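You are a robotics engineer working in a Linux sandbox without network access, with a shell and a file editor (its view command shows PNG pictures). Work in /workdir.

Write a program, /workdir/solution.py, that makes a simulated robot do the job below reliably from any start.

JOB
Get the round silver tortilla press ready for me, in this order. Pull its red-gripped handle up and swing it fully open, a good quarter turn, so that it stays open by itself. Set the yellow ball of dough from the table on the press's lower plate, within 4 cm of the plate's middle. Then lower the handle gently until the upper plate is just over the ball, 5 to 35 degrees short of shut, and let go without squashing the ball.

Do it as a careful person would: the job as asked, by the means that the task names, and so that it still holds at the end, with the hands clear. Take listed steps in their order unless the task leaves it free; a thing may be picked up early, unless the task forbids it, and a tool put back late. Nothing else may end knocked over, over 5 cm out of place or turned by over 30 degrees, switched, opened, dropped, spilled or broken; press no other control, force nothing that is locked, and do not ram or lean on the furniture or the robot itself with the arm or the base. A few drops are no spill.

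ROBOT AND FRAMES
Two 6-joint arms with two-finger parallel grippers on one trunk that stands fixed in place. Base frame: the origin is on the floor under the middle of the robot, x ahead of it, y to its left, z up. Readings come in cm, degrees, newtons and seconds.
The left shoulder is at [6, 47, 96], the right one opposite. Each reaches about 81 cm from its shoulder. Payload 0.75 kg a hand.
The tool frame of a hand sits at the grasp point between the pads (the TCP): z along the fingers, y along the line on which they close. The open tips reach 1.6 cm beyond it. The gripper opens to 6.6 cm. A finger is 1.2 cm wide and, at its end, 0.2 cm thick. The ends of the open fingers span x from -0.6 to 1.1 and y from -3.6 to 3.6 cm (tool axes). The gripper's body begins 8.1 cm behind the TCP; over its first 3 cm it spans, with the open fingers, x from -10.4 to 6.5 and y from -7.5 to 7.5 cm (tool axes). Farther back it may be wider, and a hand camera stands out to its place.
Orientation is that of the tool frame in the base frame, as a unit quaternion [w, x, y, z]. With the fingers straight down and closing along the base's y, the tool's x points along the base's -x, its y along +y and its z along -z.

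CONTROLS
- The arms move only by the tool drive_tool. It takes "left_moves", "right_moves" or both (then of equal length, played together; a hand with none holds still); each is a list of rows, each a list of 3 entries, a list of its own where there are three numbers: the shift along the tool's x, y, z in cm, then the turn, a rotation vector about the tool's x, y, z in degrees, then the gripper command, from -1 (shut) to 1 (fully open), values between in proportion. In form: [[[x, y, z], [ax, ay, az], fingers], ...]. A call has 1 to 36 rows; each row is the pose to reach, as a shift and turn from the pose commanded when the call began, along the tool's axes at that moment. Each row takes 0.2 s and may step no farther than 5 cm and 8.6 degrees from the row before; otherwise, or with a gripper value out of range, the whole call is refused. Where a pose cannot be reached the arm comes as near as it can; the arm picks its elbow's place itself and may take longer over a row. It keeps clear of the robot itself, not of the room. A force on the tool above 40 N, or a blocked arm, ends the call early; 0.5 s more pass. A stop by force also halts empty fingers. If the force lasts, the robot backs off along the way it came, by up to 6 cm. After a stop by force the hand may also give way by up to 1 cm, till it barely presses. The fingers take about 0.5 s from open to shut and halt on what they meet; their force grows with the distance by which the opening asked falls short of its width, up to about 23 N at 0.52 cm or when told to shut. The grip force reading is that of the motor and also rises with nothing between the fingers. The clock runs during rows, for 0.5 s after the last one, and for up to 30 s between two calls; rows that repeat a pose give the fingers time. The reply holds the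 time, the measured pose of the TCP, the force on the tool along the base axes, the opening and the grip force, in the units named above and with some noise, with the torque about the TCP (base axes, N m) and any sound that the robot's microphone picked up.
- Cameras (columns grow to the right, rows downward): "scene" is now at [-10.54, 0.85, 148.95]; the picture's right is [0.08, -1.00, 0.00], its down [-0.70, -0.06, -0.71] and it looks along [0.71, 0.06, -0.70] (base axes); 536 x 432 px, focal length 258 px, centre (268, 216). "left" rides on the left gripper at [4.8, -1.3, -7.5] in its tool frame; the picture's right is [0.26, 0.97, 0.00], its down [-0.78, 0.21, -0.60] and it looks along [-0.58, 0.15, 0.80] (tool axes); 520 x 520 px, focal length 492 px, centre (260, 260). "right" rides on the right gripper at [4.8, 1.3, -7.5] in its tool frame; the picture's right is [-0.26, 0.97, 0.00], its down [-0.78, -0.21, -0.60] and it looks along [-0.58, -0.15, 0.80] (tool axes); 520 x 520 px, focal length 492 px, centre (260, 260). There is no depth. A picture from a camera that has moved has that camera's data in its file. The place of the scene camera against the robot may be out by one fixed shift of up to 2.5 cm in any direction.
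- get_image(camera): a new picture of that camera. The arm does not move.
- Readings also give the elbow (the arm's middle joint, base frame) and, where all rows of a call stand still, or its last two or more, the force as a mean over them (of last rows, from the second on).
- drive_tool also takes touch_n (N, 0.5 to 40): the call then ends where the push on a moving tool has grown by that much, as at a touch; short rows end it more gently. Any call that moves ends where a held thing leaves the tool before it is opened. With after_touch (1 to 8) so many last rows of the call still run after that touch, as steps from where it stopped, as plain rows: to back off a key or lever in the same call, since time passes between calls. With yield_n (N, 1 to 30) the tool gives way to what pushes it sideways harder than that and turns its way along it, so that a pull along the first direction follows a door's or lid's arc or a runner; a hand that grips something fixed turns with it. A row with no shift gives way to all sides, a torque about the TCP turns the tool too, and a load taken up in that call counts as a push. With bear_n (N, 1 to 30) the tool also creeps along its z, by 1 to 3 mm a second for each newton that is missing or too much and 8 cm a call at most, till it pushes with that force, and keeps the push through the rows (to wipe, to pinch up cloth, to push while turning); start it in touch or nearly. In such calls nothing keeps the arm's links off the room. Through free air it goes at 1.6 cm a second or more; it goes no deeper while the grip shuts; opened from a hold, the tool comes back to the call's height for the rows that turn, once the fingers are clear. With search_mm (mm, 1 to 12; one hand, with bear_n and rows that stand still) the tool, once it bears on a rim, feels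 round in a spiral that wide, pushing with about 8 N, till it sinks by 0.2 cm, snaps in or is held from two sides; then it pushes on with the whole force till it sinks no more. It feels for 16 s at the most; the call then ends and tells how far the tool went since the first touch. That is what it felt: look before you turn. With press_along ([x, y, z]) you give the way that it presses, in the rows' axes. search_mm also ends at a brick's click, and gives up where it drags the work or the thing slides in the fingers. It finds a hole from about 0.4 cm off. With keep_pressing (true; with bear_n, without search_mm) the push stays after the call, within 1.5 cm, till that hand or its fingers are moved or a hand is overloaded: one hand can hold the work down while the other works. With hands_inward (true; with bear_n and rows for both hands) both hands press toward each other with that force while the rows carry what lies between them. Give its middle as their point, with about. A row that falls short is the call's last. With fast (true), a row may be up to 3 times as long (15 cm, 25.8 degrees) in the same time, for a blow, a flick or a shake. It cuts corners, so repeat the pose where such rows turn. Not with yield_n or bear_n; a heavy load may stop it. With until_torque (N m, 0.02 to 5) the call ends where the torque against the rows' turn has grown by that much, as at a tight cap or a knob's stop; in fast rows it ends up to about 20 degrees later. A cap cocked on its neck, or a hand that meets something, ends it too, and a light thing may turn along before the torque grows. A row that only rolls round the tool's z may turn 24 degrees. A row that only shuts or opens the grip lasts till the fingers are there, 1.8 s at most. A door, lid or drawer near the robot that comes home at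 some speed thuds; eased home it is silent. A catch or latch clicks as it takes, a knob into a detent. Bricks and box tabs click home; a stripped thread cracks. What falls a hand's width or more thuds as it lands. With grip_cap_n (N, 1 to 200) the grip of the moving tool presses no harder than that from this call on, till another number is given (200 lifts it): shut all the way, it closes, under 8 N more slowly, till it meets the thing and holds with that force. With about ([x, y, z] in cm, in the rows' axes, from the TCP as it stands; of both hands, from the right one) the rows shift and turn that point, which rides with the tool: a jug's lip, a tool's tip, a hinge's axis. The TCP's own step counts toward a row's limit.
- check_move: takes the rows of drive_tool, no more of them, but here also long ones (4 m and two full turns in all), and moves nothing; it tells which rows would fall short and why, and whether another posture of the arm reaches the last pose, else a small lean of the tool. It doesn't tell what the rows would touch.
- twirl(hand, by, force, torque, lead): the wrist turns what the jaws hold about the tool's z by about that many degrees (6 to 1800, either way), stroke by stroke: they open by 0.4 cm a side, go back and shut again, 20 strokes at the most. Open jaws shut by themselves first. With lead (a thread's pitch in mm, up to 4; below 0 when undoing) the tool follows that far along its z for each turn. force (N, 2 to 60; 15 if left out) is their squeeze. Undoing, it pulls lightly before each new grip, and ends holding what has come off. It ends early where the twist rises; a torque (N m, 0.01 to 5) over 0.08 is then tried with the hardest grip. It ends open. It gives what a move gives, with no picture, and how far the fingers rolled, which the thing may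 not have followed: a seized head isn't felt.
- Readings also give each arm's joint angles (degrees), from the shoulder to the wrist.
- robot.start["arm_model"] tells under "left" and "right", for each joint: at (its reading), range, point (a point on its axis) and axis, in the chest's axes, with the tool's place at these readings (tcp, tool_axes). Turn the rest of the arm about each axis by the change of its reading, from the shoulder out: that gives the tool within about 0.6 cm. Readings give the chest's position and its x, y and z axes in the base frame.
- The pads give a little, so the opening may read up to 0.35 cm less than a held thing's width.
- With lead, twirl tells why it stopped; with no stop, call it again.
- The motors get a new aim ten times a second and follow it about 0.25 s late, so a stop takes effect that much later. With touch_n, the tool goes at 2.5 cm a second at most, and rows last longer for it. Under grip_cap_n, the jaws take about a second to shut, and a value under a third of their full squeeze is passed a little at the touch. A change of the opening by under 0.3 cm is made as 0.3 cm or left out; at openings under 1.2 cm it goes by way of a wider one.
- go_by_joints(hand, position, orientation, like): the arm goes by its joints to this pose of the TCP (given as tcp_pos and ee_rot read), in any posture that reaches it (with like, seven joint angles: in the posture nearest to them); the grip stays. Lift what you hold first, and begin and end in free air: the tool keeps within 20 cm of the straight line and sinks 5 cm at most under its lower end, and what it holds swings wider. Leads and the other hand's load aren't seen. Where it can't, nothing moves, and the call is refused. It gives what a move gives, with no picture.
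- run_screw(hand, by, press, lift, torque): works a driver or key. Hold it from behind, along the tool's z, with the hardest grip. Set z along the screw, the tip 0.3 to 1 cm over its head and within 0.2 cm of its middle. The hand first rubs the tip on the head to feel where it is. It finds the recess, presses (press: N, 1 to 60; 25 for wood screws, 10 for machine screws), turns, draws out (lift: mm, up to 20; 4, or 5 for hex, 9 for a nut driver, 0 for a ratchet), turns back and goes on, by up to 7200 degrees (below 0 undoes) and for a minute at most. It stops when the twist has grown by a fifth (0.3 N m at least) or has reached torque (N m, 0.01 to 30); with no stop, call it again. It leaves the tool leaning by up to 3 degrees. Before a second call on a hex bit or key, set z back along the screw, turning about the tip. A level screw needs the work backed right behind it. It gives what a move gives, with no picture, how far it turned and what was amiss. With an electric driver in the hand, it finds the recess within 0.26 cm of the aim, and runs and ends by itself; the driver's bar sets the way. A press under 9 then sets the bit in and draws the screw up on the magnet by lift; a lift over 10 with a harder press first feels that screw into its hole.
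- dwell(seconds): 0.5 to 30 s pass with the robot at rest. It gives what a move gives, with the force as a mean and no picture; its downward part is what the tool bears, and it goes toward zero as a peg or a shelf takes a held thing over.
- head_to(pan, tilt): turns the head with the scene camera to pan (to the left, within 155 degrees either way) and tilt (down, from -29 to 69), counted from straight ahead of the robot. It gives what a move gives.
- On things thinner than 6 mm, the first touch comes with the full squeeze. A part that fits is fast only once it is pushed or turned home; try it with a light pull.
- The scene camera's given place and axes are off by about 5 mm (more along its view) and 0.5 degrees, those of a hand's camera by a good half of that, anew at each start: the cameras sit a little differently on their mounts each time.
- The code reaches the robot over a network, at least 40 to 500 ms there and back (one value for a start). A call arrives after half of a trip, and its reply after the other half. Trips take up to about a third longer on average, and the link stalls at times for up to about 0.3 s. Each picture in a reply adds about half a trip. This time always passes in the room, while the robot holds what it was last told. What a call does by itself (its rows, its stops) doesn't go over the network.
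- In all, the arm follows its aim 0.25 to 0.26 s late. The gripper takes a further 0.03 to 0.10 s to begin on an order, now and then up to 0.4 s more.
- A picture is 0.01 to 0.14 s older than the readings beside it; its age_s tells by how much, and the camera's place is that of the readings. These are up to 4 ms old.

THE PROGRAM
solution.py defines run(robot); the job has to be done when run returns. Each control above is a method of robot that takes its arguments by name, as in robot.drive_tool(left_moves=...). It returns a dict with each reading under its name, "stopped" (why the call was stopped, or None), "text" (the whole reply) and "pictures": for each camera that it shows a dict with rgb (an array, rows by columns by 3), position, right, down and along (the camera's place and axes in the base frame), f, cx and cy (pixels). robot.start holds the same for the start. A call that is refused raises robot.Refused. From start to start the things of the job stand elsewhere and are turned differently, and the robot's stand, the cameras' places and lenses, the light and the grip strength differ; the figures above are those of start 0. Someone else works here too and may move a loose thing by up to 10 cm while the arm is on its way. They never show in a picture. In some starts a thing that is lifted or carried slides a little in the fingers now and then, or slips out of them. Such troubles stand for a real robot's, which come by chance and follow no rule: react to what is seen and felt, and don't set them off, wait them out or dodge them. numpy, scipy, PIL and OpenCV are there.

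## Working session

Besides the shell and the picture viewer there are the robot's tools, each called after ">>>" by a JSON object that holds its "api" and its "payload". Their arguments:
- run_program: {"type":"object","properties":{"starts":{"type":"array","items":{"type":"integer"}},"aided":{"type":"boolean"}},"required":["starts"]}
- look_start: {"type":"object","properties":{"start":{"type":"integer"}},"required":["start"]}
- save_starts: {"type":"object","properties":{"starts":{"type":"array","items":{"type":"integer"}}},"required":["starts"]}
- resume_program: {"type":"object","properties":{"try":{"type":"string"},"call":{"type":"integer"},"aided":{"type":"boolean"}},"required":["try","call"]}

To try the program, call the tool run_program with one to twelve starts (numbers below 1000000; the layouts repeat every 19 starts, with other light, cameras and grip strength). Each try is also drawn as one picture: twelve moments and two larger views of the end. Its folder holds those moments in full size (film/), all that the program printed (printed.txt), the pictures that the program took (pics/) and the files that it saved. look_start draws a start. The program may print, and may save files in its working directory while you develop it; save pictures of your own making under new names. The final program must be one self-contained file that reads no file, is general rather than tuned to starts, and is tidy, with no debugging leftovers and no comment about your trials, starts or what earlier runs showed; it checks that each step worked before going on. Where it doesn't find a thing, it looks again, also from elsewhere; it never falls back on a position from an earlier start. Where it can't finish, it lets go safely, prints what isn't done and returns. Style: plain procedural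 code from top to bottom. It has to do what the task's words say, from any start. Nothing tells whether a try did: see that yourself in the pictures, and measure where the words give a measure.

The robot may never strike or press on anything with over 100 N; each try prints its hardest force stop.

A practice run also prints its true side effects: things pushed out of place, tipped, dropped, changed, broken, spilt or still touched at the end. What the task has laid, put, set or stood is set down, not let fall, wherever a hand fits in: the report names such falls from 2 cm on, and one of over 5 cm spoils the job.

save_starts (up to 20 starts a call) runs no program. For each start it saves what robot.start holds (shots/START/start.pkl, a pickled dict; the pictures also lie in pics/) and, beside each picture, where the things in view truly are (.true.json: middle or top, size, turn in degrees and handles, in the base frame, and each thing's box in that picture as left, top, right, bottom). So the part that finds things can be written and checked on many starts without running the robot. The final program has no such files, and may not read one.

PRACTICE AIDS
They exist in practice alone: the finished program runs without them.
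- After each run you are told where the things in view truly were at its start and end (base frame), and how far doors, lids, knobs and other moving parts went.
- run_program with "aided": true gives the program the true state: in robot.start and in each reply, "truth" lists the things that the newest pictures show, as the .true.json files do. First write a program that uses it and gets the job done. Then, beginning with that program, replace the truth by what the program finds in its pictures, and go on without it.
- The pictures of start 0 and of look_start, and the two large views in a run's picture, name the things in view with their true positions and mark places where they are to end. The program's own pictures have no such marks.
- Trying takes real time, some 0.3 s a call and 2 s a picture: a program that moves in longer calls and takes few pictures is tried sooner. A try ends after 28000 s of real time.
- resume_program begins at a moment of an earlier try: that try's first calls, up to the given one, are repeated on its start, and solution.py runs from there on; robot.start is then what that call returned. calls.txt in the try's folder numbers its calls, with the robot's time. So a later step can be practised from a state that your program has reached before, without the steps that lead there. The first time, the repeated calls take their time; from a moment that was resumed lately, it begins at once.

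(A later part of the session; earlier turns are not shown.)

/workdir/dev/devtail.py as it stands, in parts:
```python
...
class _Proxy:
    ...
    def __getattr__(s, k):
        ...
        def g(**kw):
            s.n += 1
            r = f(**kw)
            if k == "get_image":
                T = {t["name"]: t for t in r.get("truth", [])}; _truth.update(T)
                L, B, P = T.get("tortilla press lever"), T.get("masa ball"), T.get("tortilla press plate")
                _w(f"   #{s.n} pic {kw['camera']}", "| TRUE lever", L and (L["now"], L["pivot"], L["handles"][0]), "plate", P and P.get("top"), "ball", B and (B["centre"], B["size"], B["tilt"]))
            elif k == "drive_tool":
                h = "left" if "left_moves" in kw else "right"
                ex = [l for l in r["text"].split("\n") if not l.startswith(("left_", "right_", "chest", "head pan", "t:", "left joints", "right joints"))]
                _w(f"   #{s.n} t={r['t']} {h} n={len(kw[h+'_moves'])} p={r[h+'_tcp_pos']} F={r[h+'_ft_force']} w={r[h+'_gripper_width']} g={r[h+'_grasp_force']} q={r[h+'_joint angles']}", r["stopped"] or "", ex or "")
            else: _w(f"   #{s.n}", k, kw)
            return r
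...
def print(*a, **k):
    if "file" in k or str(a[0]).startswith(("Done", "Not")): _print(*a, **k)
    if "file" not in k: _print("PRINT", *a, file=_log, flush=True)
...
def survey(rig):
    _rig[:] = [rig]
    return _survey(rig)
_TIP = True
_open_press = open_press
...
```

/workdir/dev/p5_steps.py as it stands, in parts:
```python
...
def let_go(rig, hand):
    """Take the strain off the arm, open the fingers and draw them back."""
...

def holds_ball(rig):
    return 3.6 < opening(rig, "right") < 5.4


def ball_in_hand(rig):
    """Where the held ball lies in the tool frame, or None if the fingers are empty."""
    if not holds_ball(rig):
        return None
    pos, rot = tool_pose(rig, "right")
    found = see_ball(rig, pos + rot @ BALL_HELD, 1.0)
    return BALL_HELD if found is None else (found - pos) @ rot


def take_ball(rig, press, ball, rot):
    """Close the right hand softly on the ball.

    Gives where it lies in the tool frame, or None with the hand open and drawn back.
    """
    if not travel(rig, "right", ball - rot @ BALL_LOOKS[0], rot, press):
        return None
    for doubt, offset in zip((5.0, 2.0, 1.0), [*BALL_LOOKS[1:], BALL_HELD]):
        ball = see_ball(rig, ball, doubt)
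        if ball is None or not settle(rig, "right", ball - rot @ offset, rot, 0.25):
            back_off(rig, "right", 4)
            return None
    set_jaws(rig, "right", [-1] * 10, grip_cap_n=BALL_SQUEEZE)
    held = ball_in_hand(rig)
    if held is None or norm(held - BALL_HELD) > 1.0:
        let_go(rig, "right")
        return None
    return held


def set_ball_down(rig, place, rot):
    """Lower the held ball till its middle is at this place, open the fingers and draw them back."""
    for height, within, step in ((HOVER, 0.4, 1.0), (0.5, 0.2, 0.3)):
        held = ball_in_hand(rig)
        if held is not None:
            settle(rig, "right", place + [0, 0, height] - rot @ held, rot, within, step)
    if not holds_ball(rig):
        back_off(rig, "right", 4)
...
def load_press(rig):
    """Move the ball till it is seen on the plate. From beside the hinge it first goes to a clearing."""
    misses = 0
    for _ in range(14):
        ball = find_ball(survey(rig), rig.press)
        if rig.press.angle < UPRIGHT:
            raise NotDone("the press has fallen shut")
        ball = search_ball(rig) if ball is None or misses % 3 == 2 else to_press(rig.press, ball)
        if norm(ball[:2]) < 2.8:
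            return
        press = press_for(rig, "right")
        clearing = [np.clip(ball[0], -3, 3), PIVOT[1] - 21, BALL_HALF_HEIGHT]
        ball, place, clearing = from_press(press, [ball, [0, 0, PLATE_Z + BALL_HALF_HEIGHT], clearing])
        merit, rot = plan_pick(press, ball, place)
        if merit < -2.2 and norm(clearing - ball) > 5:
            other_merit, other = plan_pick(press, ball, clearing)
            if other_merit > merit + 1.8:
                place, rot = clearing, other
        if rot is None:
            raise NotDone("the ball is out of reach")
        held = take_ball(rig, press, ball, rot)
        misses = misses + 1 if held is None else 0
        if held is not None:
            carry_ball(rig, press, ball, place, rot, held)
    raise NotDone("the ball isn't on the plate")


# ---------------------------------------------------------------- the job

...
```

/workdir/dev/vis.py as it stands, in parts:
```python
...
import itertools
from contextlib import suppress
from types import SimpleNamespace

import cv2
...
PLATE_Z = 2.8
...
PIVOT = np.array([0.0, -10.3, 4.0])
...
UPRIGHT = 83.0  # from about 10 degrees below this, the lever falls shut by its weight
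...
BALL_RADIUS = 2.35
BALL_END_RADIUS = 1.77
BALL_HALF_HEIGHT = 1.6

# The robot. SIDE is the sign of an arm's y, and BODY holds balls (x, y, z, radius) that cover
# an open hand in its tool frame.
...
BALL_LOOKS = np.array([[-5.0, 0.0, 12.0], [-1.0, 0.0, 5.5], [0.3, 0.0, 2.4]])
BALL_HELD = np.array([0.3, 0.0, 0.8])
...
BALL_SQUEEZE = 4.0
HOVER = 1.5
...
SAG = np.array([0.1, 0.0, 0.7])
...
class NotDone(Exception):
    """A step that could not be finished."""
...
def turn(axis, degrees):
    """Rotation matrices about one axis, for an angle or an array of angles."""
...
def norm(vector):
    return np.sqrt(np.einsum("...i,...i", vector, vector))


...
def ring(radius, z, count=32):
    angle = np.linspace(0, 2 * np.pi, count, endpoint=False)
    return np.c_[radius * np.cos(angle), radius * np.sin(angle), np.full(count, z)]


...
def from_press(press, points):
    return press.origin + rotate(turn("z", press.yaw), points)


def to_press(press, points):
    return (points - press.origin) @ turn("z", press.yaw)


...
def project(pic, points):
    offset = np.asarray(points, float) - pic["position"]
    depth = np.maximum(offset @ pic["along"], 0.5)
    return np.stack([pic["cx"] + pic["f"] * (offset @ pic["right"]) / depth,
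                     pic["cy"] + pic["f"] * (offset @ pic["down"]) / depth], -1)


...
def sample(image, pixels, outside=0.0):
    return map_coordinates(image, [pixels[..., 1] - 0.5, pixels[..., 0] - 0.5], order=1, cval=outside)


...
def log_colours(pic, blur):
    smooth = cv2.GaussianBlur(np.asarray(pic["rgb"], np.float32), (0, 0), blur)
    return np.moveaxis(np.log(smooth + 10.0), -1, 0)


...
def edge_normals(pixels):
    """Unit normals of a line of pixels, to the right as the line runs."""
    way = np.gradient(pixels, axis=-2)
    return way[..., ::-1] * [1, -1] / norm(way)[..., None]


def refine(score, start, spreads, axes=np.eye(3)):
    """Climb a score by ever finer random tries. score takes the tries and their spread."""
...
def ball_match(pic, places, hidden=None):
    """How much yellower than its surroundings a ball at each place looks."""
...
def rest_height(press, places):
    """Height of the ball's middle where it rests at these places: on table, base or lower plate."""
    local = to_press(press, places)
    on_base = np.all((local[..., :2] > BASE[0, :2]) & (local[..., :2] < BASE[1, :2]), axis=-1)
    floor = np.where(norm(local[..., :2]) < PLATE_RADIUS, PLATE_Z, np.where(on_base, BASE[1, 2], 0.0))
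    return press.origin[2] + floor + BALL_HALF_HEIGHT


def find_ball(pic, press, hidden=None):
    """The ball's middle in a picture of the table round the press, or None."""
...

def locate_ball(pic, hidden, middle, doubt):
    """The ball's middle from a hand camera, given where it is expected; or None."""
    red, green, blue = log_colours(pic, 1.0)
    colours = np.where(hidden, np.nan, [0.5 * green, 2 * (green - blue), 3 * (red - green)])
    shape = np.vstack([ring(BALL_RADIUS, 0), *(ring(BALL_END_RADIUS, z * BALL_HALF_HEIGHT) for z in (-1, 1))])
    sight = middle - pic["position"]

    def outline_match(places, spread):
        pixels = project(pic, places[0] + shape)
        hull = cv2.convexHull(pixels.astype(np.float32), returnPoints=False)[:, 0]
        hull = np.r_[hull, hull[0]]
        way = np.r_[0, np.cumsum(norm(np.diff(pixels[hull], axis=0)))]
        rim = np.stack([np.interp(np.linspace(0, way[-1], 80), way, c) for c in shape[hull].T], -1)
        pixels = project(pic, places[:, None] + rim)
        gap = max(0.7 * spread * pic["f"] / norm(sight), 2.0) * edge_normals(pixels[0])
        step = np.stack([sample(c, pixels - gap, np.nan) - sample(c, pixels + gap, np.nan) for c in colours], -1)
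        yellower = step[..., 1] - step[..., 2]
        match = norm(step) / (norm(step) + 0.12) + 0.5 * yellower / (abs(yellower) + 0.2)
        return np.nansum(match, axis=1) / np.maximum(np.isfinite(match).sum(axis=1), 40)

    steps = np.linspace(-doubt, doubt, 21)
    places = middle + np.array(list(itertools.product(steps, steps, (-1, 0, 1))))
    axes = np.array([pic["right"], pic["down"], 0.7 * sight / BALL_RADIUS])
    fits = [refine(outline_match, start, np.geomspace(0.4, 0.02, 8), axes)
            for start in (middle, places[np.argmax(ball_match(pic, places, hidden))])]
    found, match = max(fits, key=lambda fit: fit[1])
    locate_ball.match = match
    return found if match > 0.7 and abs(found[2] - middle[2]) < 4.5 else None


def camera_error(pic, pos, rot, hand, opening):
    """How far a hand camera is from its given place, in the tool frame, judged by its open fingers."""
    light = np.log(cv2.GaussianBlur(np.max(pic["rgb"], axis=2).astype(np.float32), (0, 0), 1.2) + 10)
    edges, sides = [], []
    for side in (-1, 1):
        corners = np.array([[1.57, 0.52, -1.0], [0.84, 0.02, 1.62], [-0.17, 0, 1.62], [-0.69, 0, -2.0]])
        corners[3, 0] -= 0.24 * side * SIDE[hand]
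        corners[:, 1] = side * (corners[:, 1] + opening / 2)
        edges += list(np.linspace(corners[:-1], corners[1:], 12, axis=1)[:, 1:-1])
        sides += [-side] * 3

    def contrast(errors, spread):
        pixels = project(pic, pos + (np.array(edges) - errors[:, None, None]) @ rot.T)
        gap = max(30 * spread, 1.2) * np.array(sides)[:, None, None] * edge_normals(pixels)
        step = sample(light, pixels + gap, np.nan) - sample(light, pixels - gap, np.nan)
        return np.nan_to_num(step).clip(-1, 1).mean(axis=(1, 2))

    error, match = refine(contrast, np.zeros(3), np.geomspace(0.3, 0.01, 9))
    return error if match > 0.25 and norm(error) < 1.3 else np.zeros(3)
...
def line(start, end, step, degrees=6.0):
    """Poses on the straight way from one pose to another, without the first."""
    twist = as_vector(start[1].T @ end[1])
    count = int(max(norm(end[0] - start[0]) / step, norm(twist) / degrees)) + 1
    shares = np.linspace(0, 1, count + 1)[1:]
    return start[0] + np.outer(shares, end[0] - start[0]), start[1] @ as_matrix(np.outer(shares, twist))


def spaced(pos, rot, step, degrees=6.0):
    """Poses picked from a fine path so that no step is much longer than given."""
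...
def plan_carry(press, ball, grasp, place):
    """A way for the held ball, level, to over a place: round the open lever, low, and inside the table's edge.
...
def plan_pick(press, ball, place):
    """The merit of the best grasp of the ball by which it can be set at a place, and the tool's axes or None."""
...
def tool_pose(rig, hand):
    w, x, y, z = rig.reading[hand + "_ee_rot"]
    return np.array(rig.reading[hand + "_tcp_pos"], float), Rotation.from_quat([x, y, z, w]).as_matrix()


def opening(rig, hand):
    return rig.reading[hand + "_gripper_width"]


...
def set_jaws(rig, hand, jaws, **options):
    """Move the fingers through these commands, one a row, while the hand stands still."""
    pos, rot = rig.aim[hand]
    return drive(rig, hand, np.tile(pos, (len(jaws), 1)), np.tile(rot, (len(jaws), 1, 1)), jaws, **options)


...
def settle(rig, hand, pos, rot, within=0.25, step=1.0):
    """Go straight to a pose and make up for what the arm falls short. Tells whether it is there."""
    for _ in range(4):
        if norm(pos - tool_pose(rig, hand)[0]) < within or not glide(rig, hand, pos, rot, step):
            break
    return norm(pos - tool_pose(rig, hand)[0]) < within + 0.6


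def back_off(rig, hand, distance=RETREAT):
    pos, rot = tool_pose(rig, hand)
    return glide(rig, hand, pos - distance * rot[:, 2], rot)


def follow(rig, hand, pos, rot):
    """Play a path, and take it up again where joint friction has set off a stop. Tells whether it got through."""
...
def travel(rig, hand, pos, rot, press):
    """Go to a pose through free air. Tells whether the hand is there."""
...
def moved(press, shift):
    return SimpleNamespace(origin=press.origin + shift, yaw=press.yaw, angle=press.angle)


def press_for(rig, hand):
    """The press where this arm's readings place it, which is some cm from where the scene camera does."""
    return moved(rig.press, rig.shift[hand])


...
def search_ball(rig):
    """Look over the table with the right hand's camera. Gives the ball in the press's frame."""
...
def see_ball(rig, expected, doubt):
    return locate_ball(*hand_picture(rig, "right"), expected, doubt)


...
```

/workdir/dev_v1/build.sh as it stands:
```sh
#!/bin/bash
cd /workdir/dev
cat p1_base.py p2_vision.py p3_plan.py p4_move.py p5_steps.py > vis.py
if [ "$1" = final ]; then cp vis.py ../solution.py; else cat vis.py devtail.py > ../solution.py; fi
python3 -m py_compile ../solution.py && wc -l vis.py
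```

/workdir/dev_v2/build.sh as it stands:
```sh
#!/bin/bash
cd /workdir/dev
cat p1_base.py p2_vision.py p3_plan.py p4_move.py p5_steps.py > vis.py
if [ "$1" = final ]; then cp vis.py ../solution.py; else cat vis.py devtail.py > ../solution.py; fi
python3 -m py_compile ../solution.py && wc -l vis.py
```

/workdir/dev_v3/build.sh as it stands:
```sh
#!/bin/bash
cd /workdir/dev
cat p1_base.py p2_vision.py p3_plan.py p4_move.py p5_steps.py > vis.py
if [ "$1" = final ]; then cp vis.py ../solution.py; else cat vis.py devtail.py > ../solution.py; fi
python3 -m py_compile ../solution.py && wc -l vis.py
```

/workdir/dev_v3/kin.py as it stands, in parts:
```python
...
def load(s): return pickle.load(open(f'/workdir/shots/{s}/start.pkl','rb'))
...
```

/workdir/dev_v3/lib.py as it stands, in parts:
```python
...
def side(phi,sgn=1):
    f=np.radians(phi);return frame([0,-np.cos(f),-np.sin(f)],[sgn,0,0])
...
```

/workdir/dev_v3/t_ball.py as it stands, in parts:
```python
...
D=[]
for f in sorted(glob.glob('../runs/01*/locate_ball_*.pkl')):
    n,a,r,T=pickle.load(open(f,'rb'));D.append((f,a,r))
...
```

View /tmp/m.png

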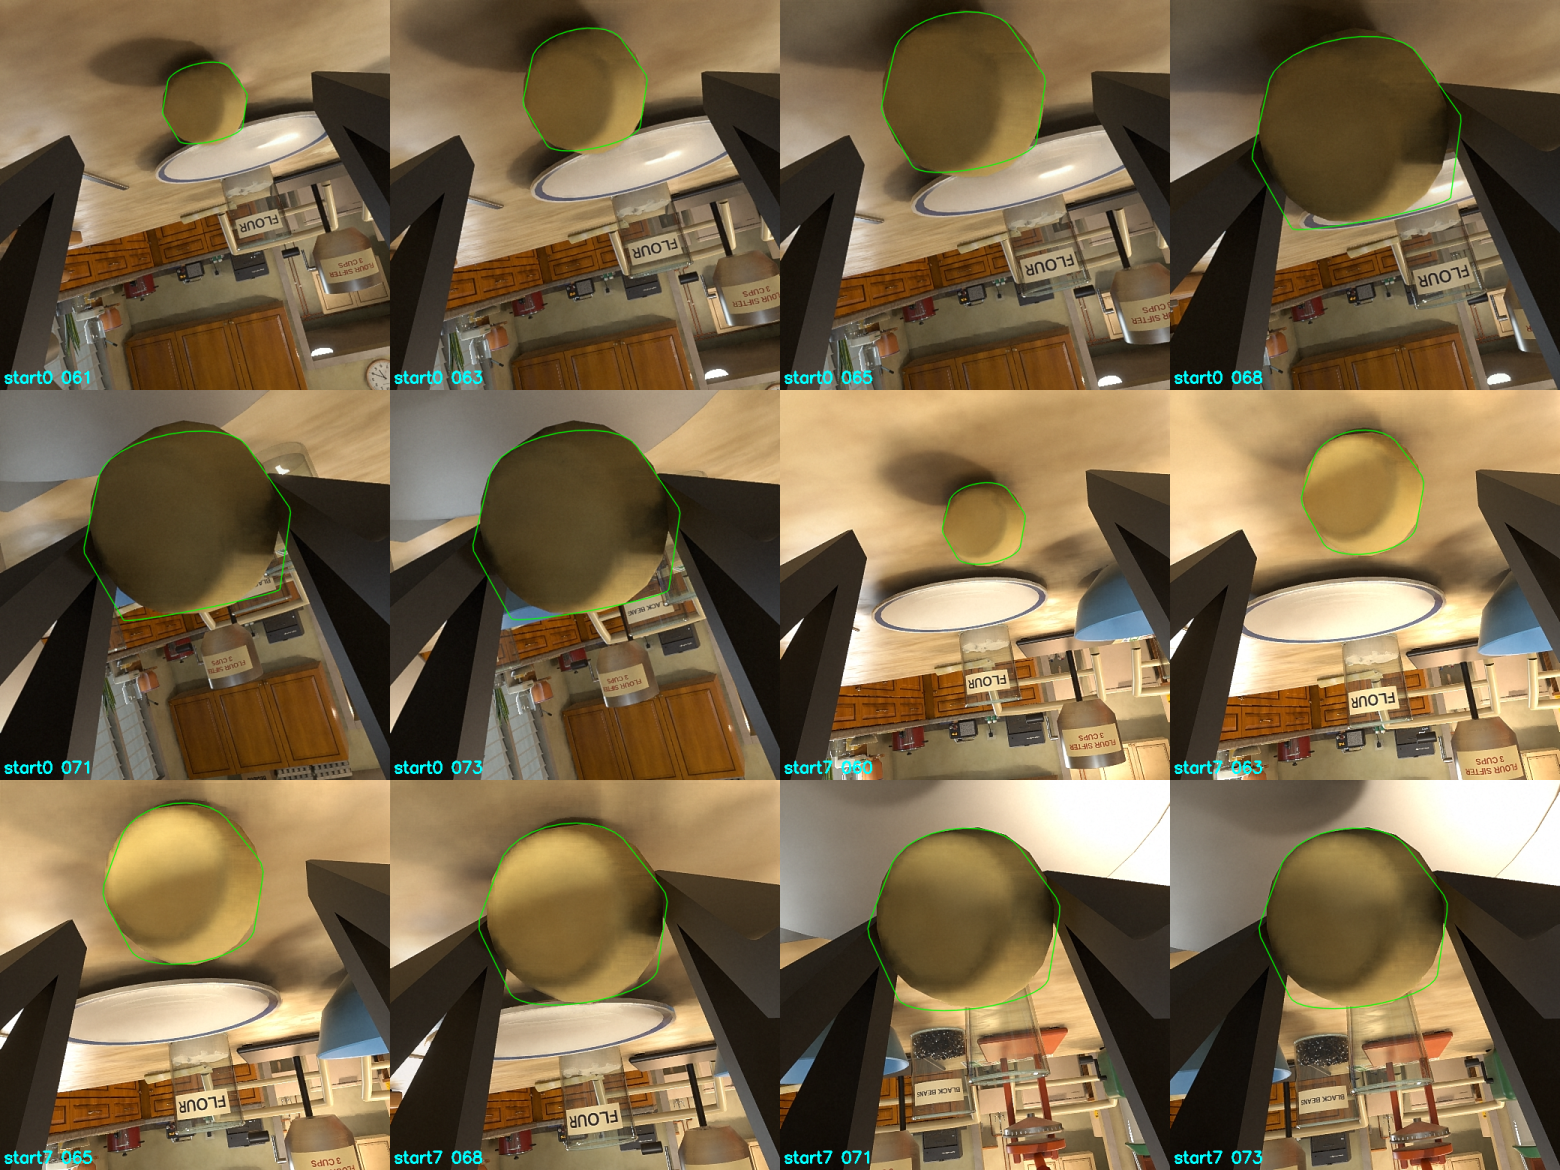

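```bash
cd /workdir/dev && python3 - <<'E'
s=open('p2_vision.py').read()
old=s[s.index('def locate_ball('):s.index('def camera_error(')]
new='''def locate_ball(pic, hidden, middle, doubt):
    """The ball's middle from a hand camera, given where it is expected; or None. It may lie on its side."""
    red, green, blue = log_colours(pic, 1.0)
    colours = np.where(hidden, np.nan, [0.5 * green, 2 * (green - blue), 3 * (red - green)])
    upright = np.vstack([ring(BALL_RADIUS, 0), *(ring(BALL_END_RADIUS, z * BALL_HALF_HEIGHT) for z in (-1, 1))])
    sight = middle - pic["position"]

    def outline_match(shape, places, spread):
        pixels = project(pic, places[0] + shape)
        hull = cv2.convexHull(pixels.astype(np.float32), returnPoints=False)[:, 0]
        hull = np.r_[hull, hull[0]]
        way = np.r_[0, np.cumsum(norm(np.diff(pixels[hull], axis=0)))]
        rim = np.stack([np.interp(np.linspace(0, way[-1], 80), way, c) for c in shape[hull].T], -1)
        pixels = project(pic, places[:, None] + rim)
        gap = max(0.7 * spread * pic["f"] / norm(sight), 2.0) * edge_normals(pixels[0])
        step = np.stack([sample(c, pixels - gap, np.nan) - sample(c, pixels + gap, np.nan) for c in colours], -1)
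        yellower = step[..., 1] - step[..., 2]
        match = norm(step) / (norm(step) + 0.12) + 0.5 * yellower / (abs(yellower) + 0.2)
        return np.nansum(match, axis=1) / np.maximum(np.isfinite(match).sum(axis=1), 40)

    def best_fit(shapes):
        fits = [refine(partial(outline_match, shape), start, np.geomspace(0.4, 0.02, 8), axes)
                for shape in shapes for start in starts]
        return max(fits, key=lambda fit: fit[1])

    steps = np.linspace(-doubt, doubt, 21)
    places = middle + np.array(list(itertools.product(steps, steps, (-1, 0, 1))))
    starts = middle, places[np.argmax(ball_match(pic, places, hidden))]
    axes = np.array([pic["right"], pic["down"], 0.7 * sight / BALL_RADIUS])
    found, match = best_fit([upright])
    other, other_match = best_fit(upright @ turn("x", BALL_TIPPED) @ turn("z", np.arange(0, 360, 30)))
    locate_ball.fits = found, match, other, other_match
    if other_match > match + 0.03:
        found, match = other, other_match
    return found if match > 0.7 and abs(found[2] - middle[2]) < 4.5 else None


'''
s=s.replace(old,new)
open('p2_vision.py','w').write(s)
s=open('p1_base.py').read()
s=s.replace("BALL_HALF_HEIGHT = 1.6\n","BALL_HALF_HEIGHT = 1.6\nBALL_TIPPED = 70.0\n")
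s=s.replace("from contextlib import suppress\n","from contextlib import suppress\nfrom functools import partial\n")
open('p1_base.py','w').write(s)
E
./build.sh; cat > t_tip.py <<'E'
import glob,pickle,time,sys
import vis
from vis import *
fs=sorted(sum((glob.glob(g) for g in sys.argv[2:]),[]))
for f in fs[int(sys.argv[1])::2]:
    n,a,r,T=pickle.load(open(f,'rb'));t=time.time()
    q=locate_ball(*a);u,mu,o,mo=locate_ball.fits
    B=T.get('masa ball',{})
    print(f[8:].replace('/locate_ball','')[:-4],'tilt',B.get('tilt'),'up %.2f tip %.2f'%(mu,mo),'diff',(o-u).round(1),'TIP' if mo>mu+.03 else '', 'None' if q is None else '','%.1fs'%(time.time()-t))
E
export OMP_NUM_THREADS=1; for i in 0 1; do python3 t_tip.py $i '../runs/01[45]*/locate_ball*.pkl' '../runs/013*/locate_ball*.pkl' > /tmp/c$i & done; wait; sort /tmp/c0 /tmp/c1
```

```text
1190 vis.py
013_start12_039 tilt 0 up 1.01 tip 1.01 diff [ 0.1  0.  -0.1]   0.9s
013_start12_042 tilt 0 up 1.00 tip 0.96 diff [ 0.   0.  -0.1]   1.3s
013_start12_045 tilt 0 up 0.90 tip 0.81 diff [-0.   0.  -0.1]   0.7s
013_start12_048 tilt 0 up 0.96 tip 0.85 diff [-0.1  0.1  0. ]   1.4s
013_start12_051 tilt 3 up 1.00 tip 0.89 diff [ 0.2 -0.  -0.3]   0.7s
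013_start12_053 tilt 2 up 0.98 tip 0.87 diff [ 0.2 -0.  -0.3]   1.4s
013_start12_057 tilt 0 up 1.03 tip 1.01 diff [-0.1  0.  -0. ]   0.6s
013_start14_040 tilt 0 up 1.02 tip 1.01 diff [ 0.2  0.  -0.2]   1.1s
013_start14_043 tilt 0 up 1.03 tip 0.96 diff [ 0.1 -0.   0.2]   0.6s
013_start14_046 tilt 0 up 1.00 tip 0.84 diff [ 0.  -0.  -0.1]   1.3s
013_start14_049 tilt 0 up 0.98 tip 0.76 diff [ 0.1 -0.1  0. ]   0.7s
013_start14_052 tilt 0 up 0.96 tip 0.78 diff [ 0.1 -0.3  0.4]   1.4s
013_start14_054 tilt 1 up 1.07 tip 0.77 diff [ 0.4 -0.   0.3]   0.7s
013_start14_057 tilt 0 up 1.03 tip 0.77 diff [ 0.1 -0.3  0.4]   1.4s
013_start14_061 tilt 0 up 1.03 tip 0.89 diff [-0.  -0.1 -0.1]   0.6s
013_start14_066 tilt 0 up 1.03 tip 0.95 diff [ 0.1 -0.   0.4]   1.2s
013_start14_069 tilt 0 up 1.03 tip 0.85 diff [ 0.  -0.2  0.1]   0.6s
013_start14_074 tilt 0 up 1.01 tip 0.71 diff [ 0.  -0.2  0.1]   1.3s
013_start14_078 tilt 0 up 1.03 tip 0.78 diff [ 0.  -0.2  0.1]   0.7s
013_start14_081 tilt 1 up 1.15 tip 0.86 diff [ 0.1 -0.2  0.1]   1.4s
013_start14_083 tilt 1 up 1.16 tip 0.86 diff [ 0.1 -0.2  0.1]   0.7s
013_start14_090 tilt 0 up 1.18 tip 0.96 diff [-0.2 -0.1  0.2]   1.2s
013_start19_041 tilt 0 up 1.11 tip 1.11 diff [ 0.1 -0.1 -0.3]   0.6s
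013_start19_043 tilt 0 up 1.02 tip 1.03 diff [ 0.2 -0.  -0.2]   1.1s
013_start19_047 tilt 0 up 0.98 tip 0.98 diff [-0.   0.  -0.1]   0.6s
013_start19_050 tilt 0 up 0.90 tip 0.84 diff [ 0.  -0.  -0.2]   1.3s
013_start19_054 tilt 0 up 0.88 tip 0.83 diff [ 0.2 -0.1 -0.4]   1.6s
013_start19_060 tilt 109 up 0.19 tip 0.26 diff [-0.6 -0.2  0.4] TIP None 0.9s
013_start2_038 tilt 0 up 1.04 tip 0.97 diff [ 0.  -0.1 -0. ]   1.2s
013_start2_040 tilt 0 up 1.05 tip 0.86 diff [ 0.  -0.2  0.1]   1.3s
013_start2_042 tilt 0 up 1.00 tip 0.79 diff [ 0.1 -0.2  0.1]   1.4s
013_start2_046 tilt 0 up 1.00 tip 0.78 diff [ 0.1 -0.3  0.3]   1.4s
013_start2_048 tilt 1 up 1.13 tip 0.78 diff [ 0.3 -0.   0.4]   1.3s
013_start2_051 tilt 1 up 1.09 tip 0.81 diff [ 0.1 -0.1 -0. ]   1.2s
013_start2_057 tilt 0 up 1.10 tip 0.98 diff [ 0.  -0.  -0.1]   1.1s
013_start2_062 tilt 0 up 1.08 tip 1.02 diff [ 0.1 -0.1  0.1]   0.6s
013_start2_065 tilt 0 up 1.03 tip 0.80 diff [-0.  -0.1  0.1]   1.0s
013_start2_067 tilt 0 up 1.05 tip 0.72 diff [-0.1 -0.1  0.1]   0.7s
013_start2_070 tilt 0 up 1.00 tip 0.72 diff [ 0.  -0.3  0.2]   0.7s
013_start2_073 tilt 6 up 1.13 tip 0.87 diff [ 0.2 -0.2  0.2]   0.7s
013_start2_075 tilt 6 up 1.14 tip 0.88 diff [ 0.2 -0.2  0.2]   0.7s
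013_start2_082 tilt 0 up 1.18 tip 0.96 diff [-0.  -0.2  0.3]   0.6s
013_start4_042 tilt 0 up 0.99 tip 0.97 diff [ 0.1  0.  -0.1]   0.6s
013_start4_045 tilt 0 up 0.34 tip 0.36 diff [ 0.3 -0.  -0.4]  None 0.7s
013_start4_050 tilt 0 up 0.98 tip 0.95 diff [0.  0.  0.1]   0.6s
013_start4_053 tilt 0 up 0.98 tip 0.89 diff [ 0.1  0.  -0. ]   0.7s
013_start4_055 tilt 0 up 0.94 tip 0.84 diff [0.1 0.  0. ]   0.7s
013_start4_058 tilt 0 up 0.86 tip 0.91 diff [ 0.1 -0.1  0.1] TIP  0.8s
013_start4_062 tilt 1 up 0.99 tip 1.07 diff [ 0.1 -0.1  0.1] TIP  0.7s
013_start4_064 tilt 1 up 0.98 tip 1.08 diff [ 0.1 -0.1  0.1] TIP  0.8s
013_start4_069 tilt 0 up 1.12 tip 0.98 diff [ 0.1  0.  -0. ]   0.6s
013_start9_046 tilt 0 up 1.05 tip 0.97 diff [-0.1 -0.1  0.3]   0.7s
013_start9_048 tilt 0 up 1.05 tip 0.85 diff [-0.2  0.1  0.1]   0.6s
013_start9_051 tilt 0 up 1.02 tip 0.73 diff [-0.2  0.   0. ]   0.7s
013_start9_055 tilt 0 up 0.99 tip 0.74 diff [-0.1 -0.1 -0.1]   0.7s
013_start9_060 tilt 0 up 1.07 tip 0.99 diff [ 0.  -0.  -0.1]   0.6s
013_start9_066 tilt 0 up 1.05 tip 0.96 diff [-0.1 -0.1  0.5]   0.6s
013_start9_068 tilt 0 up 1.05 tip 0.84 diff [-0.1  0.1  0.1]   0.8s
013_start9_071 tilt 0 up 1.00 tip 0.74 diff [-0.2 -0.   0.1]   0.7s
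013_start9_075 tilt 0 up 0.99 tip 0.74 diff [-0.1 -0.1 -0. ]   1.4s
013_start9_078 tilt 3 up 1.17 tip 0.84 diff [-0.2 -0.3  0.2]   0.7s
013_start9_080 tilt 3 up 1.17 tip 0.86 diff [-0.2 -0.3  0.2]   1.4s
013_start9_084 tilt 0 up 1.15 tip 1.03 diff [-0.1 -0.  -0. ]   0.7s
014_start12_039 tilt 0 up 1.01 tip 1.00 diff [ 0.2 -0.  -0.2]   1.2s
014_start12_041 tilt 0 up 0.33 tip 0.34 diff [-0.2 -0.1  0.1]  None 0.7s
014_start12_046 tilt 0 up 1.07 tip 1.04 diff [-0.1  0.1  0.1]   1.2s
014_start12_050 tilt 0 up 1.07 tip 1.02 diff [-0.  0.  0.]   0.7s
014_start12_053 tilt 0 up 0.99 tip 0.92 diff [ 0.1 -0.  -0.1]   1.3s
014_start12_056 tilt 0 up 1.02 tip 0.97 diff [ 0.1  0.  -0.1]   0.7s
014_start12_059 tilt 2 up 1.02 tip 0.87 diff [ 0.1  0.1 -0.1]   1.3s
014_start12_061 tilt 2 up 1.02 tip 0.86 diff [ 0.1  0.1 -0.1]   0.7s
014_start12_071 tilt 0 up 1.16 tip 1.14 diff [ 0.2  0.1 -0.4]   0.6s
014_start19_043 tilt 0 up 1.04 tip 1.03 diff [ 0.4 -0.1 -0.7]   0.6s
014_start19_045 tilt 0 up 1.06 tip 0.96 diff [ 0.7 -0.1 -0.4]   0.6s
014_start19_047 tilt 0 up 0.96 tip 0.88 diff [ 0.3 -0.  -0.2]   1.3s
014_start19_049 tilt 0 up 0.86 tip 0.78 diff [ 0.1  0.1 -0.1]   0.7s
014_start19_052 tilt 0 up 0.80 tip 0.69 diff [ 0.7 -0.2 -0.6]   0.7s
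014_start19_055 tilt 4 up 0.87 tip 0.90 diff [-0.1  0.1  0.1] TIP  0.7s
014_start19_057 tilt 5 up 0.86 tip 0.90 diff [-0.3  0.1  0.2] TIP  0.7s
014_start19_066 tilt 0 up 1.13 tip 1.12 diff [ 0.1  0.  -0. ]   0.6s
014_start3_040 tilt 0 up 0.99 tip 0.98 diff [ 0.1  0.  -0.1]   0.6s
014_start3_043 tilt 0 up 0.99 tip 0.90 diff [ 0.  -0.1  0.4]   0.8s
014_start3_046 tilt 0 up 0.98 tip 0.82 diff [-0.  -0.1  0.1]   0.6s
014_start3_049 tilt 0 up 0.98 tip 0.76 diff [ 0.1 -0.1  0.1]   1.2s
014_start3_052 tilt 0 up 0.96 tip 0.75 diff [ 0.1 -0.1 -0.1]   1.3s
014_start3_054 tilt 1 up 1.01 tip 0.77 diff [ 0.1 -0.1  0. ]   1.3s
014_start3_055 tilt 1 up 1.01 tip 0.76 diff [ 0.2 -0.2  0.2]   1.2s
014_start3_063 tilt 0 up 1.00 tip 0.99 diff [-0.1  0.1  0.1]   1.1s
014_start3_066 tilt 0 up 0.95 tip 0.92 diff [-0.  0. -0.]   0.6s
014_start3_068 tilt 0 up 0.92 tip 0.84 diff [ 0.1 -0.1 -0.1]   0.7s
014_start3_071 tilt 1 up 0.88 tip 0.86 diff [ 0.1 -0.1 -0.2]   0.7s
014_start3_074 tilt 2 up 1.03 tip 0.87 diff [ 0.1 -0.1 -0.2]   0.7s
014_start3_076 tilt 1 up 1.02 tip 0.87 diff [ 0.1 -0.1 -0.2]   0.7s
014_start3_086 tilt 0 up 1.12 tip 1.12 diff [ 0.2  0.1 -0.4]   0.7s
014_start9_044 tilt 0 up 1.05 tip 0.98 diff [-0.1 -0.1  0.2]   0.8s
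014_start9_047 tilt 0 up 1.06 tip 0.84 diff [-0.2  0.   0.2]   0.7s
014_start9_049 tilt 0 up 1.00 tip 0.72 diff [-0.2 -0.   0. ]   0.7s
014_start9_053 tilt 0 up 0.99 tip 0.75 diff [-0.2  0.   0.2]   0.8s
014_start9_063 tilt 0 up 1.02 tip 0.94 diff [-0.1 -0.1  0.4]   0.7s
014_start9_066 tilt 0 up 1.06 tip 0.85 diff [-0.2 -0.   0.1]   0.7s
014_start9_068 tilt 0 up 1.00 tip 0.73 diff [-0.1  0.  -0.1]   0.8s
014_start9_072 tilt 0 up 0.94 tip 0.76 diff [-0.3 -0.1  0.4]   0.7s
014_start9_083 tilt 0 up 1.04 tip 1.02 diff [-0.3 -0.1  0.8]   0.6s
014_start9_086 tilt 0 up 1.03 tip 0.94 diff [ 0.  -0.1  0.5]   0.6s
014_start9_089 tilt 0 up 1.06 tip 0.88 diff [-0.2 -0.   0.1]   0.7s
014_start9_091 tilt 0 up 1.01 tip 0.75 diff [-0.1 -0.1  0.1]   0.7s
014_start9_095 tilt 0 up 0.96 tip 0.81 diff [-0.3 -0.1  0.6]   0.8s
014_start9_097 tilt 2 up 1.13 tip 0.88 diff [-0.3 -0.1  0.5]   0.7s
014_start9_099 tilt 3 up 1.12 tip 0.88 diff [-0.2 -0.2  0.2]   0.7s
015_start0_006 tilt 0 up 1.04 tip 0.94 diff [-0.   0.1  0.4]   0.6s
015_start0_009 tilt 0 up 1.02 tip 0.80 diff [-0.2  0.1  0.3]   0.8s
015_start0_012 tilt 0 up 0.98 tip 0.71 diff [-0.2  0.1  0.1]   0.7s
015_start0_016 tilt 0 up 0.95 tip 0.69 diff [-0.3 -0.1  0.4]   0.7s
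015_start0_061 tilt 70 up 0.94 tip 1.08 diff [ 0.3  0.  -0.2] TIP  1.1s
015_start0_063 tilt 70 up 0.83 tip 1.05 diff [ 0.2 -0.  -0.1] TIP  0.7s
015_start0_065 tilt 70 up 0.72 tip 1.05 diff [-0.1 -0.  -0.1] TIP  1.2s
015_start0_068 tilt 70 up 0.84 tip 1.02 diff [ 0.6 -0.1 -0.5] TIP  0.7s
015_start0_071 tilt 75 up 0.83 tip 1.02 diff [ 0.   0.1 -0.1] TIP  1.3s
015_start0_073 tilt 74 up 0.83 tip 1.03 diff [ 0.6 -0.3 -0.5] TIP  1.3s
015_start7_005 tilt 0 up 1.01 tip 0.95 diff [-0.1 -0.   0.2]   1.1s
015_start7_007 tilt 0 up 1.02 tip 0.84 diff [-0.   0.1  0.2]   1.1s
015_start7_011 tilt 0 up 1.00 tip 0.72 diff [-0.   0.1 -0.1]   1.2s
015_start7_014 tilt 0 up 0.96 tip 0.70 diff [-0.2  0.2  0.2]   1.3s
015_start7_060 tilt 70 up 0.92 tip 1.02 diff [ 0.2 -0.  -0.2] TIP  1.1s
015_start7_063 tilt 70 up 0.81 tip 0.99 diff [ 0.1 -0.  -0.1] TIP  1.2s
015_start7_065 tilt 70 up 0.75 tip 0.94 diff [-0.  -0.  -0.2] TIP  1.2s
015_start7_068 tilt 70 up 0.84 tip 1.00 diff [ 0.3  0.  -0.4] TIP  1.2s
015_start7_071 tilt 69 up 0.85 tip 0.98 diff [ 0.3 -0.  -0.5] TIP  1.3s
015_start7_073 tilt 70 up 0.83 tip 0.95 diff [ 0.4  0.1 -0.4] TIP  0.7s
```

```bash
cd /workdir/dev && sed -i 's/other_match > match + 0.03/other_match > match + 0.06/; /locate_ball.fits/d' p2_vision.py && cat > t_z.py <<'E'
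import re,glob,sys,numpy as np
rows=[]
for f in sorted(sum((glob.glob(f'../runs/{g}/log.txt') for g in sys.argv[1:]),[])):
    L=open(f).read().split('\n');true=None;errs=[];miss=None
    for l in L:
        m=re.search(r'pic right.*ball \((\[[^]]*\])',l)
        if m: true=np.array(eval(m[1]))
        m=re.match(r'see_ball .*-> (\[.*\])',l)
        if m and true is not None: err=np.array(eval(m[1]))-true
        if l.startswith('ball_in_hand') and 'None' not in l: errs.append(err)
        if l.startswith('PRINT miss'): errs=errs[-1:];miss=np.array(re.findall(r'-?\d+\.\d*',l)[:3],float)
        m=re.match(r'set_ball_down \( (\[[^]]*\])',l)
        if m and len(errs)>=3 and eval(m[1])[2]>79:
            print(f[8:-8],'pick',errs[0].round(1),'plate',errs[-1].round(1),'miss',miss,'dz %.2f'%(errs[-1][2]-errs[0][2]),'target err %.2f'%(eval(m[1])[2]-errs[-1][2]-80.4));rows.append([*errs[0],*errs[-1],*miss])
R=np.array(rows);d=R[:,3:6]-R[:,:3];print(d.mean(0),d.std(0))
print('regress dz on miss z',np.polyfit(R[:,8],d[:,2],1))
for i in (0,1):
    shift=R[:,i]-R[:,6+i]
    print([ (k,round(np.std(shift+k*R[:,6+i]-R[:,3+i]),2),round(np.mean(shift+k*R[:,6+i]-R[:,3+i]),2)) for k in (0,.3,.6,.8,1)])
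E
python3 t_z.py '01[1-5]*'
```

```text
012_start19 pick [ 1.6 -1.   0.7] plate [ 1.  -1.4  0.2] miss [ 2.13 -0.2   0.58] dz -0.44 target err 0.27
012_start3 pick [-0.3 -0.5 -0.2] plate [ 0.1 -0.4 -0.5] miss [-0.67 -1.21  1.44] dz -0.21 target err -0.22
012_start8 pick [0.4 1.1 0.3] plate [0.1 0.6 0.3] miss [ 0.38 -1.27  0.08] dz 0.04 target err -0.07
012_start9 pick [-0.7 -0.6 -0.4] plate [-0.  -0.4 -0.8] miss [-1.05  0.16  0.8 ] dz -0.36 target err 0.22
013_start12 pick [ 0.8 -1.   0.1] plate [ 0.8 -1.  -0.1] miss [-0.69  1.07  0.9 ] dz -0.20 target err 0.07
013_start14 pick [ 0.4 -0.4 -0.1] plate [ 0.5 -0.5 -0. ] miss [-0.48 -0.91 -0.1 ] dz 0.04 target err -0.02
013_start2 pick [-0.6  0.2 -0.3] plate [-0.3  0.3 -0.3] miss [-0.82  1.64  1.32] dz 0.02 target err -0.22
013_start4 pick [ 0.   0.2 -0.1] plate [-0.3  0.5 -0.2] miss [ 1.08 -0.63  0.53] dz -0.06 target err -0.02
013_start9 pick [-0.8 -0.6 -0.4] plate [-0.1 -0.4 -0.8] miss [-0.93  0.56  1.16] dz -0.31 target err 0.14
014_start12 pick [ 0.5 -1.  -0.2] plate [ 0.5 -0.9 -0.1] miss [-1.21  1.61  0.63] dz 0.09 target err -0.18
014_start19 pick [ 1.7 -0.8  0.9] plate [ 0.7 -1.2  0.3] miss [-1.41 -0.92  0.34] dz -0.60 target err 0.55
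014_start3 pick [-0.2 -0.5 -0.3] plate [ 0.1 -0.4 -0.4] miss [-1.21 -0.56  1.47] dz -0.14 target err 0.02
014_start9 pick [-0.5 -0.9 -0.4] plate [-0.1 -0.4 -0.7] miss [-2.64 -0.85  1.12] dz -0.23 target err 0.06
015_start0 pick [ 1.4 -0.6  1.2] plate [ 0.6 -1.2  0.7] miss [-1.28 -0.4   1.36] dz -0.55 target err 1.05
015_start7 pick [-0.5  0.8  0.5] plate [-0.2  0.5  0.6] miss [-0.68 -0.61  2.07] dz 0.07 target err 0.32
[-0.00066667 -0.05333333 -0.18933333] [0.49260487 0.31497443 0.2192249 ]
regress dz on miss z [-0.00236361 -0.18717457]
[(0, np.float64(1.03), np.float64(0.63)), (0.3, np.float64(0.75), np.float64(0.44)), (0.6, np.float64(0.54), np.float64(0.25)), (0.8, np.float64(0.47), np.float64(0.13)), (1, np.float64(0.49), np.float64(0.0))]
[(0, np.float64(1.08), np.float64(0.22)), (0.3, np.float64(0.81), np.float64(0.17)), (0.6, np.float64(0.56), np.float64(0.12)), (0.8, np.float64(0.41), np.float64(0.09)), (1, np.float64(0.31), np.float64(0.05))]
```

```bash
cd /workdir/dev && python3 - <<'E'
import re,glob,numpy as np
D={}
for f in sorted(glob.glob('../runs/01[2-5]*/log.txt')):
    for l in open(f):
        m=re.match(r'see_ball \( (\[[^]]*\]) ([\d.]+)\) -> (\[.*\])',l)
        if m: D.setdefault(m[2],[]).append(np.linalg.norm((np.array(eval(m[1]))-eval(m[3]))[:2]))
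for k,v in D.items(): print(k,len(v),np.sort(v)[-10:].round(1))
s=open('p5_steps.py').read()
old=s[s.index('def holds_ball('):s.index('# ---------------------------------------------------------------- the job')]
new='''def holds_ball(rig):
    return 2.7 < opening(rig, "right") < 5.4


def ball_in_hand(rig):
    """Where the held ball lies in the tool frame, or None if the fingers are empty."""
    if not holds_ball(rig):
        return None
    pos, rot = tool_pose(rig, "right")
    found = see_ball(rig, pos + rot @ BALL_HELD, 1.0)
    return BALL_HELD if found is None else (found - pos) @ rot


def take_ball(rig, press, ball, rot, doubt):
    """Close the right hand softly on the ball, if that is within the doubt of its place and stays there.

    Gives where it lies in the tool frame, or None with the hand open and drawn back.
    """
    if not travel(rig, "right", ball - rot @ BALL_LOOKS[0], rot, press):
        return None
    for doubt, offset in zip((doubt, 1.8, 1.4), [*BALL_LOOKS[1:], BALL_HELD]):
        expected, ball = ball, see_ball(rig, ball, doubt)
        if (ball is None or norm(ball[:2] - expected[:2]) > doubt
                or not settle(rig, "right", ball - rot @ offset, rot, 0.25)):
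            back_off(rig, "right", 4)
            return None
    set_jaws(rig, "right", [-1] * 10, grip_cap_n=BALL_SQUEEZE)
    held = ball_in_hand(rig)
    if held is None or norm(held - BALL_HELD) > 1.2:
        let_go(rig, "right")
        return None
    return held


def set_ball_down(rig, place, rot):
    """Lower the held ball till its middle is at this place, open the fingers and draw them back."""
    for height, within, step in ((HOVER, 0.4, 1.0), (0.45, 0.3, 0.3)):
        held = ball_in_hand(rig)
        if held is not None:
            settle(rig, "right", place + [0, 0, height] - rot @ held, rot, within, step)
    if not holds_ball(rig):
        back_off(rig, "right", 4)
    set_jaws(rig, "right", [0.6, 0.8, 1, 1, 1])
    back_off(rig, "right")


def carry_ball(rig, press, ball, place, rot, held):
    """Carry the held ball from where it was expected and set it down at a place, or else on the way there.

    Where the hand has found the ball tells by how much the arm's readings are off, and so corrects the place.
    """
    pos, axes = tool_pose(rig, "right")
    miss = pos + axes @ held - ball
    print("miss", miss.round(2), "held", held.round(2))
    offset = miss * [0.85, 0.85, 1.0]
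    press, place = moved(press, offset), place + offset
    carry = plan_carry(press, ball + miss, rot, place)
    if carry is None:
        let_go(rig, "right")
        return
    _, way, axes = carry
    corners = [rig.aim["right"], *zip(way + SAG, axes)]
    parts = [line(a, b, 0.1, 0.3) for a, b in zip(corners, corners[1:])]
    if follow(rig, "right", *spaced(*map(np.concatenate, zip(*parts)), 1.8)):
        set_ball_down(rig, place, axes[-1])
    else:
        rig.reading = rig.robot.dwell(seconds=0.5)
        pos, axes = tool_pose(rig, "right")
        below = pos + axes @ held
        set_ball_down(rig, np.r_[below[:2], rest_height(press, below)], axes)


def load_press(rig):
    """Move the ball till it is seen on the plate. From beside the hinge it first goes to a clearing."""
    misses = 0
    for _ in range(14):
        ball = find_ball(survey(rig), rig.press)
        if rig.press.angle < UPRIGHT:
            raise NotDone("the press has fallen shut")
        ball = search_ball(rig) if ball is None or misses % 3 == 2 else to_press(rig.press, ball)
        if norm(ball[:2]) < 2.8:
            return
        press = press_for(rig, "right")
        clearing = [np.clip(ball[0], -3, 3), PIVOT[1] - 21, BALL_HALF_HEIGHT]
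        ball, place, clearing = from_press(press, [ball, [0, 0, PLATE_Z + BALL_HALF_HEIGHT], clearing])
        merit, rot = plan_pick(press, ball, place)
        if merit < -2.2 and norm(clearing - ball) > 5:
            other_merit, other = plan_pick(press, ball, clearing)
            if other_merit > merit + 1.8:
                place, rot = clearing, other
        if rot is None:
            raise NotDone("the ball is out of reach")
        held = take_ball(rig, press, ball, rot, 5.0 if misses else 3.2)
        misses = misses + 1 if held is None else 0
        if held is not None:
            carry_ball(rig, press, ball, place, rot, held)
    raise NotDone("the ball isn't on the plate")


'''
s=s.replace(old,new)
open('p5_steps.py','w').write(s)
E
sed -i 's/^_TIP = True/_TIP = False/; s/held = take_ball(rig, press, ball, rot)$/held = take_ball(rig, press, ball, rot, 5.0)/' devtail.py; ./build.sh
```

```text
5.00 32 [2.4 2.4 2.7 2.9 2.9 2.9 3.1 3.1 3.2 3.5]
2.00 43 [0.7 0.7 0.7 0.8 0.8 0.8 0.9 1.2 1.6 5.1]
1.00 96 [0.3 0.3 0.4 0.4 0.4 0.5 0.5 0.7 0.7 0.8]
1191 vis.py
```

```bash
cd /workdir/dev && python3 - <<'E'
s=open('p5_steps.py').read()
s=s.replace("5.0 if misses else 3.2","5.5 if misses else 3.8")
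s=s.replace("    offset = miss * [0.85, 0.85, 1.0]\n","    offset = np.r_[miss[:2] / max(norm(miss[:2]) / 2.2, 1.15), miss[2]]\n")
open('p5_steps.py','w').write(s)
E
./build.sh
```

```text
1191 vis.py
```

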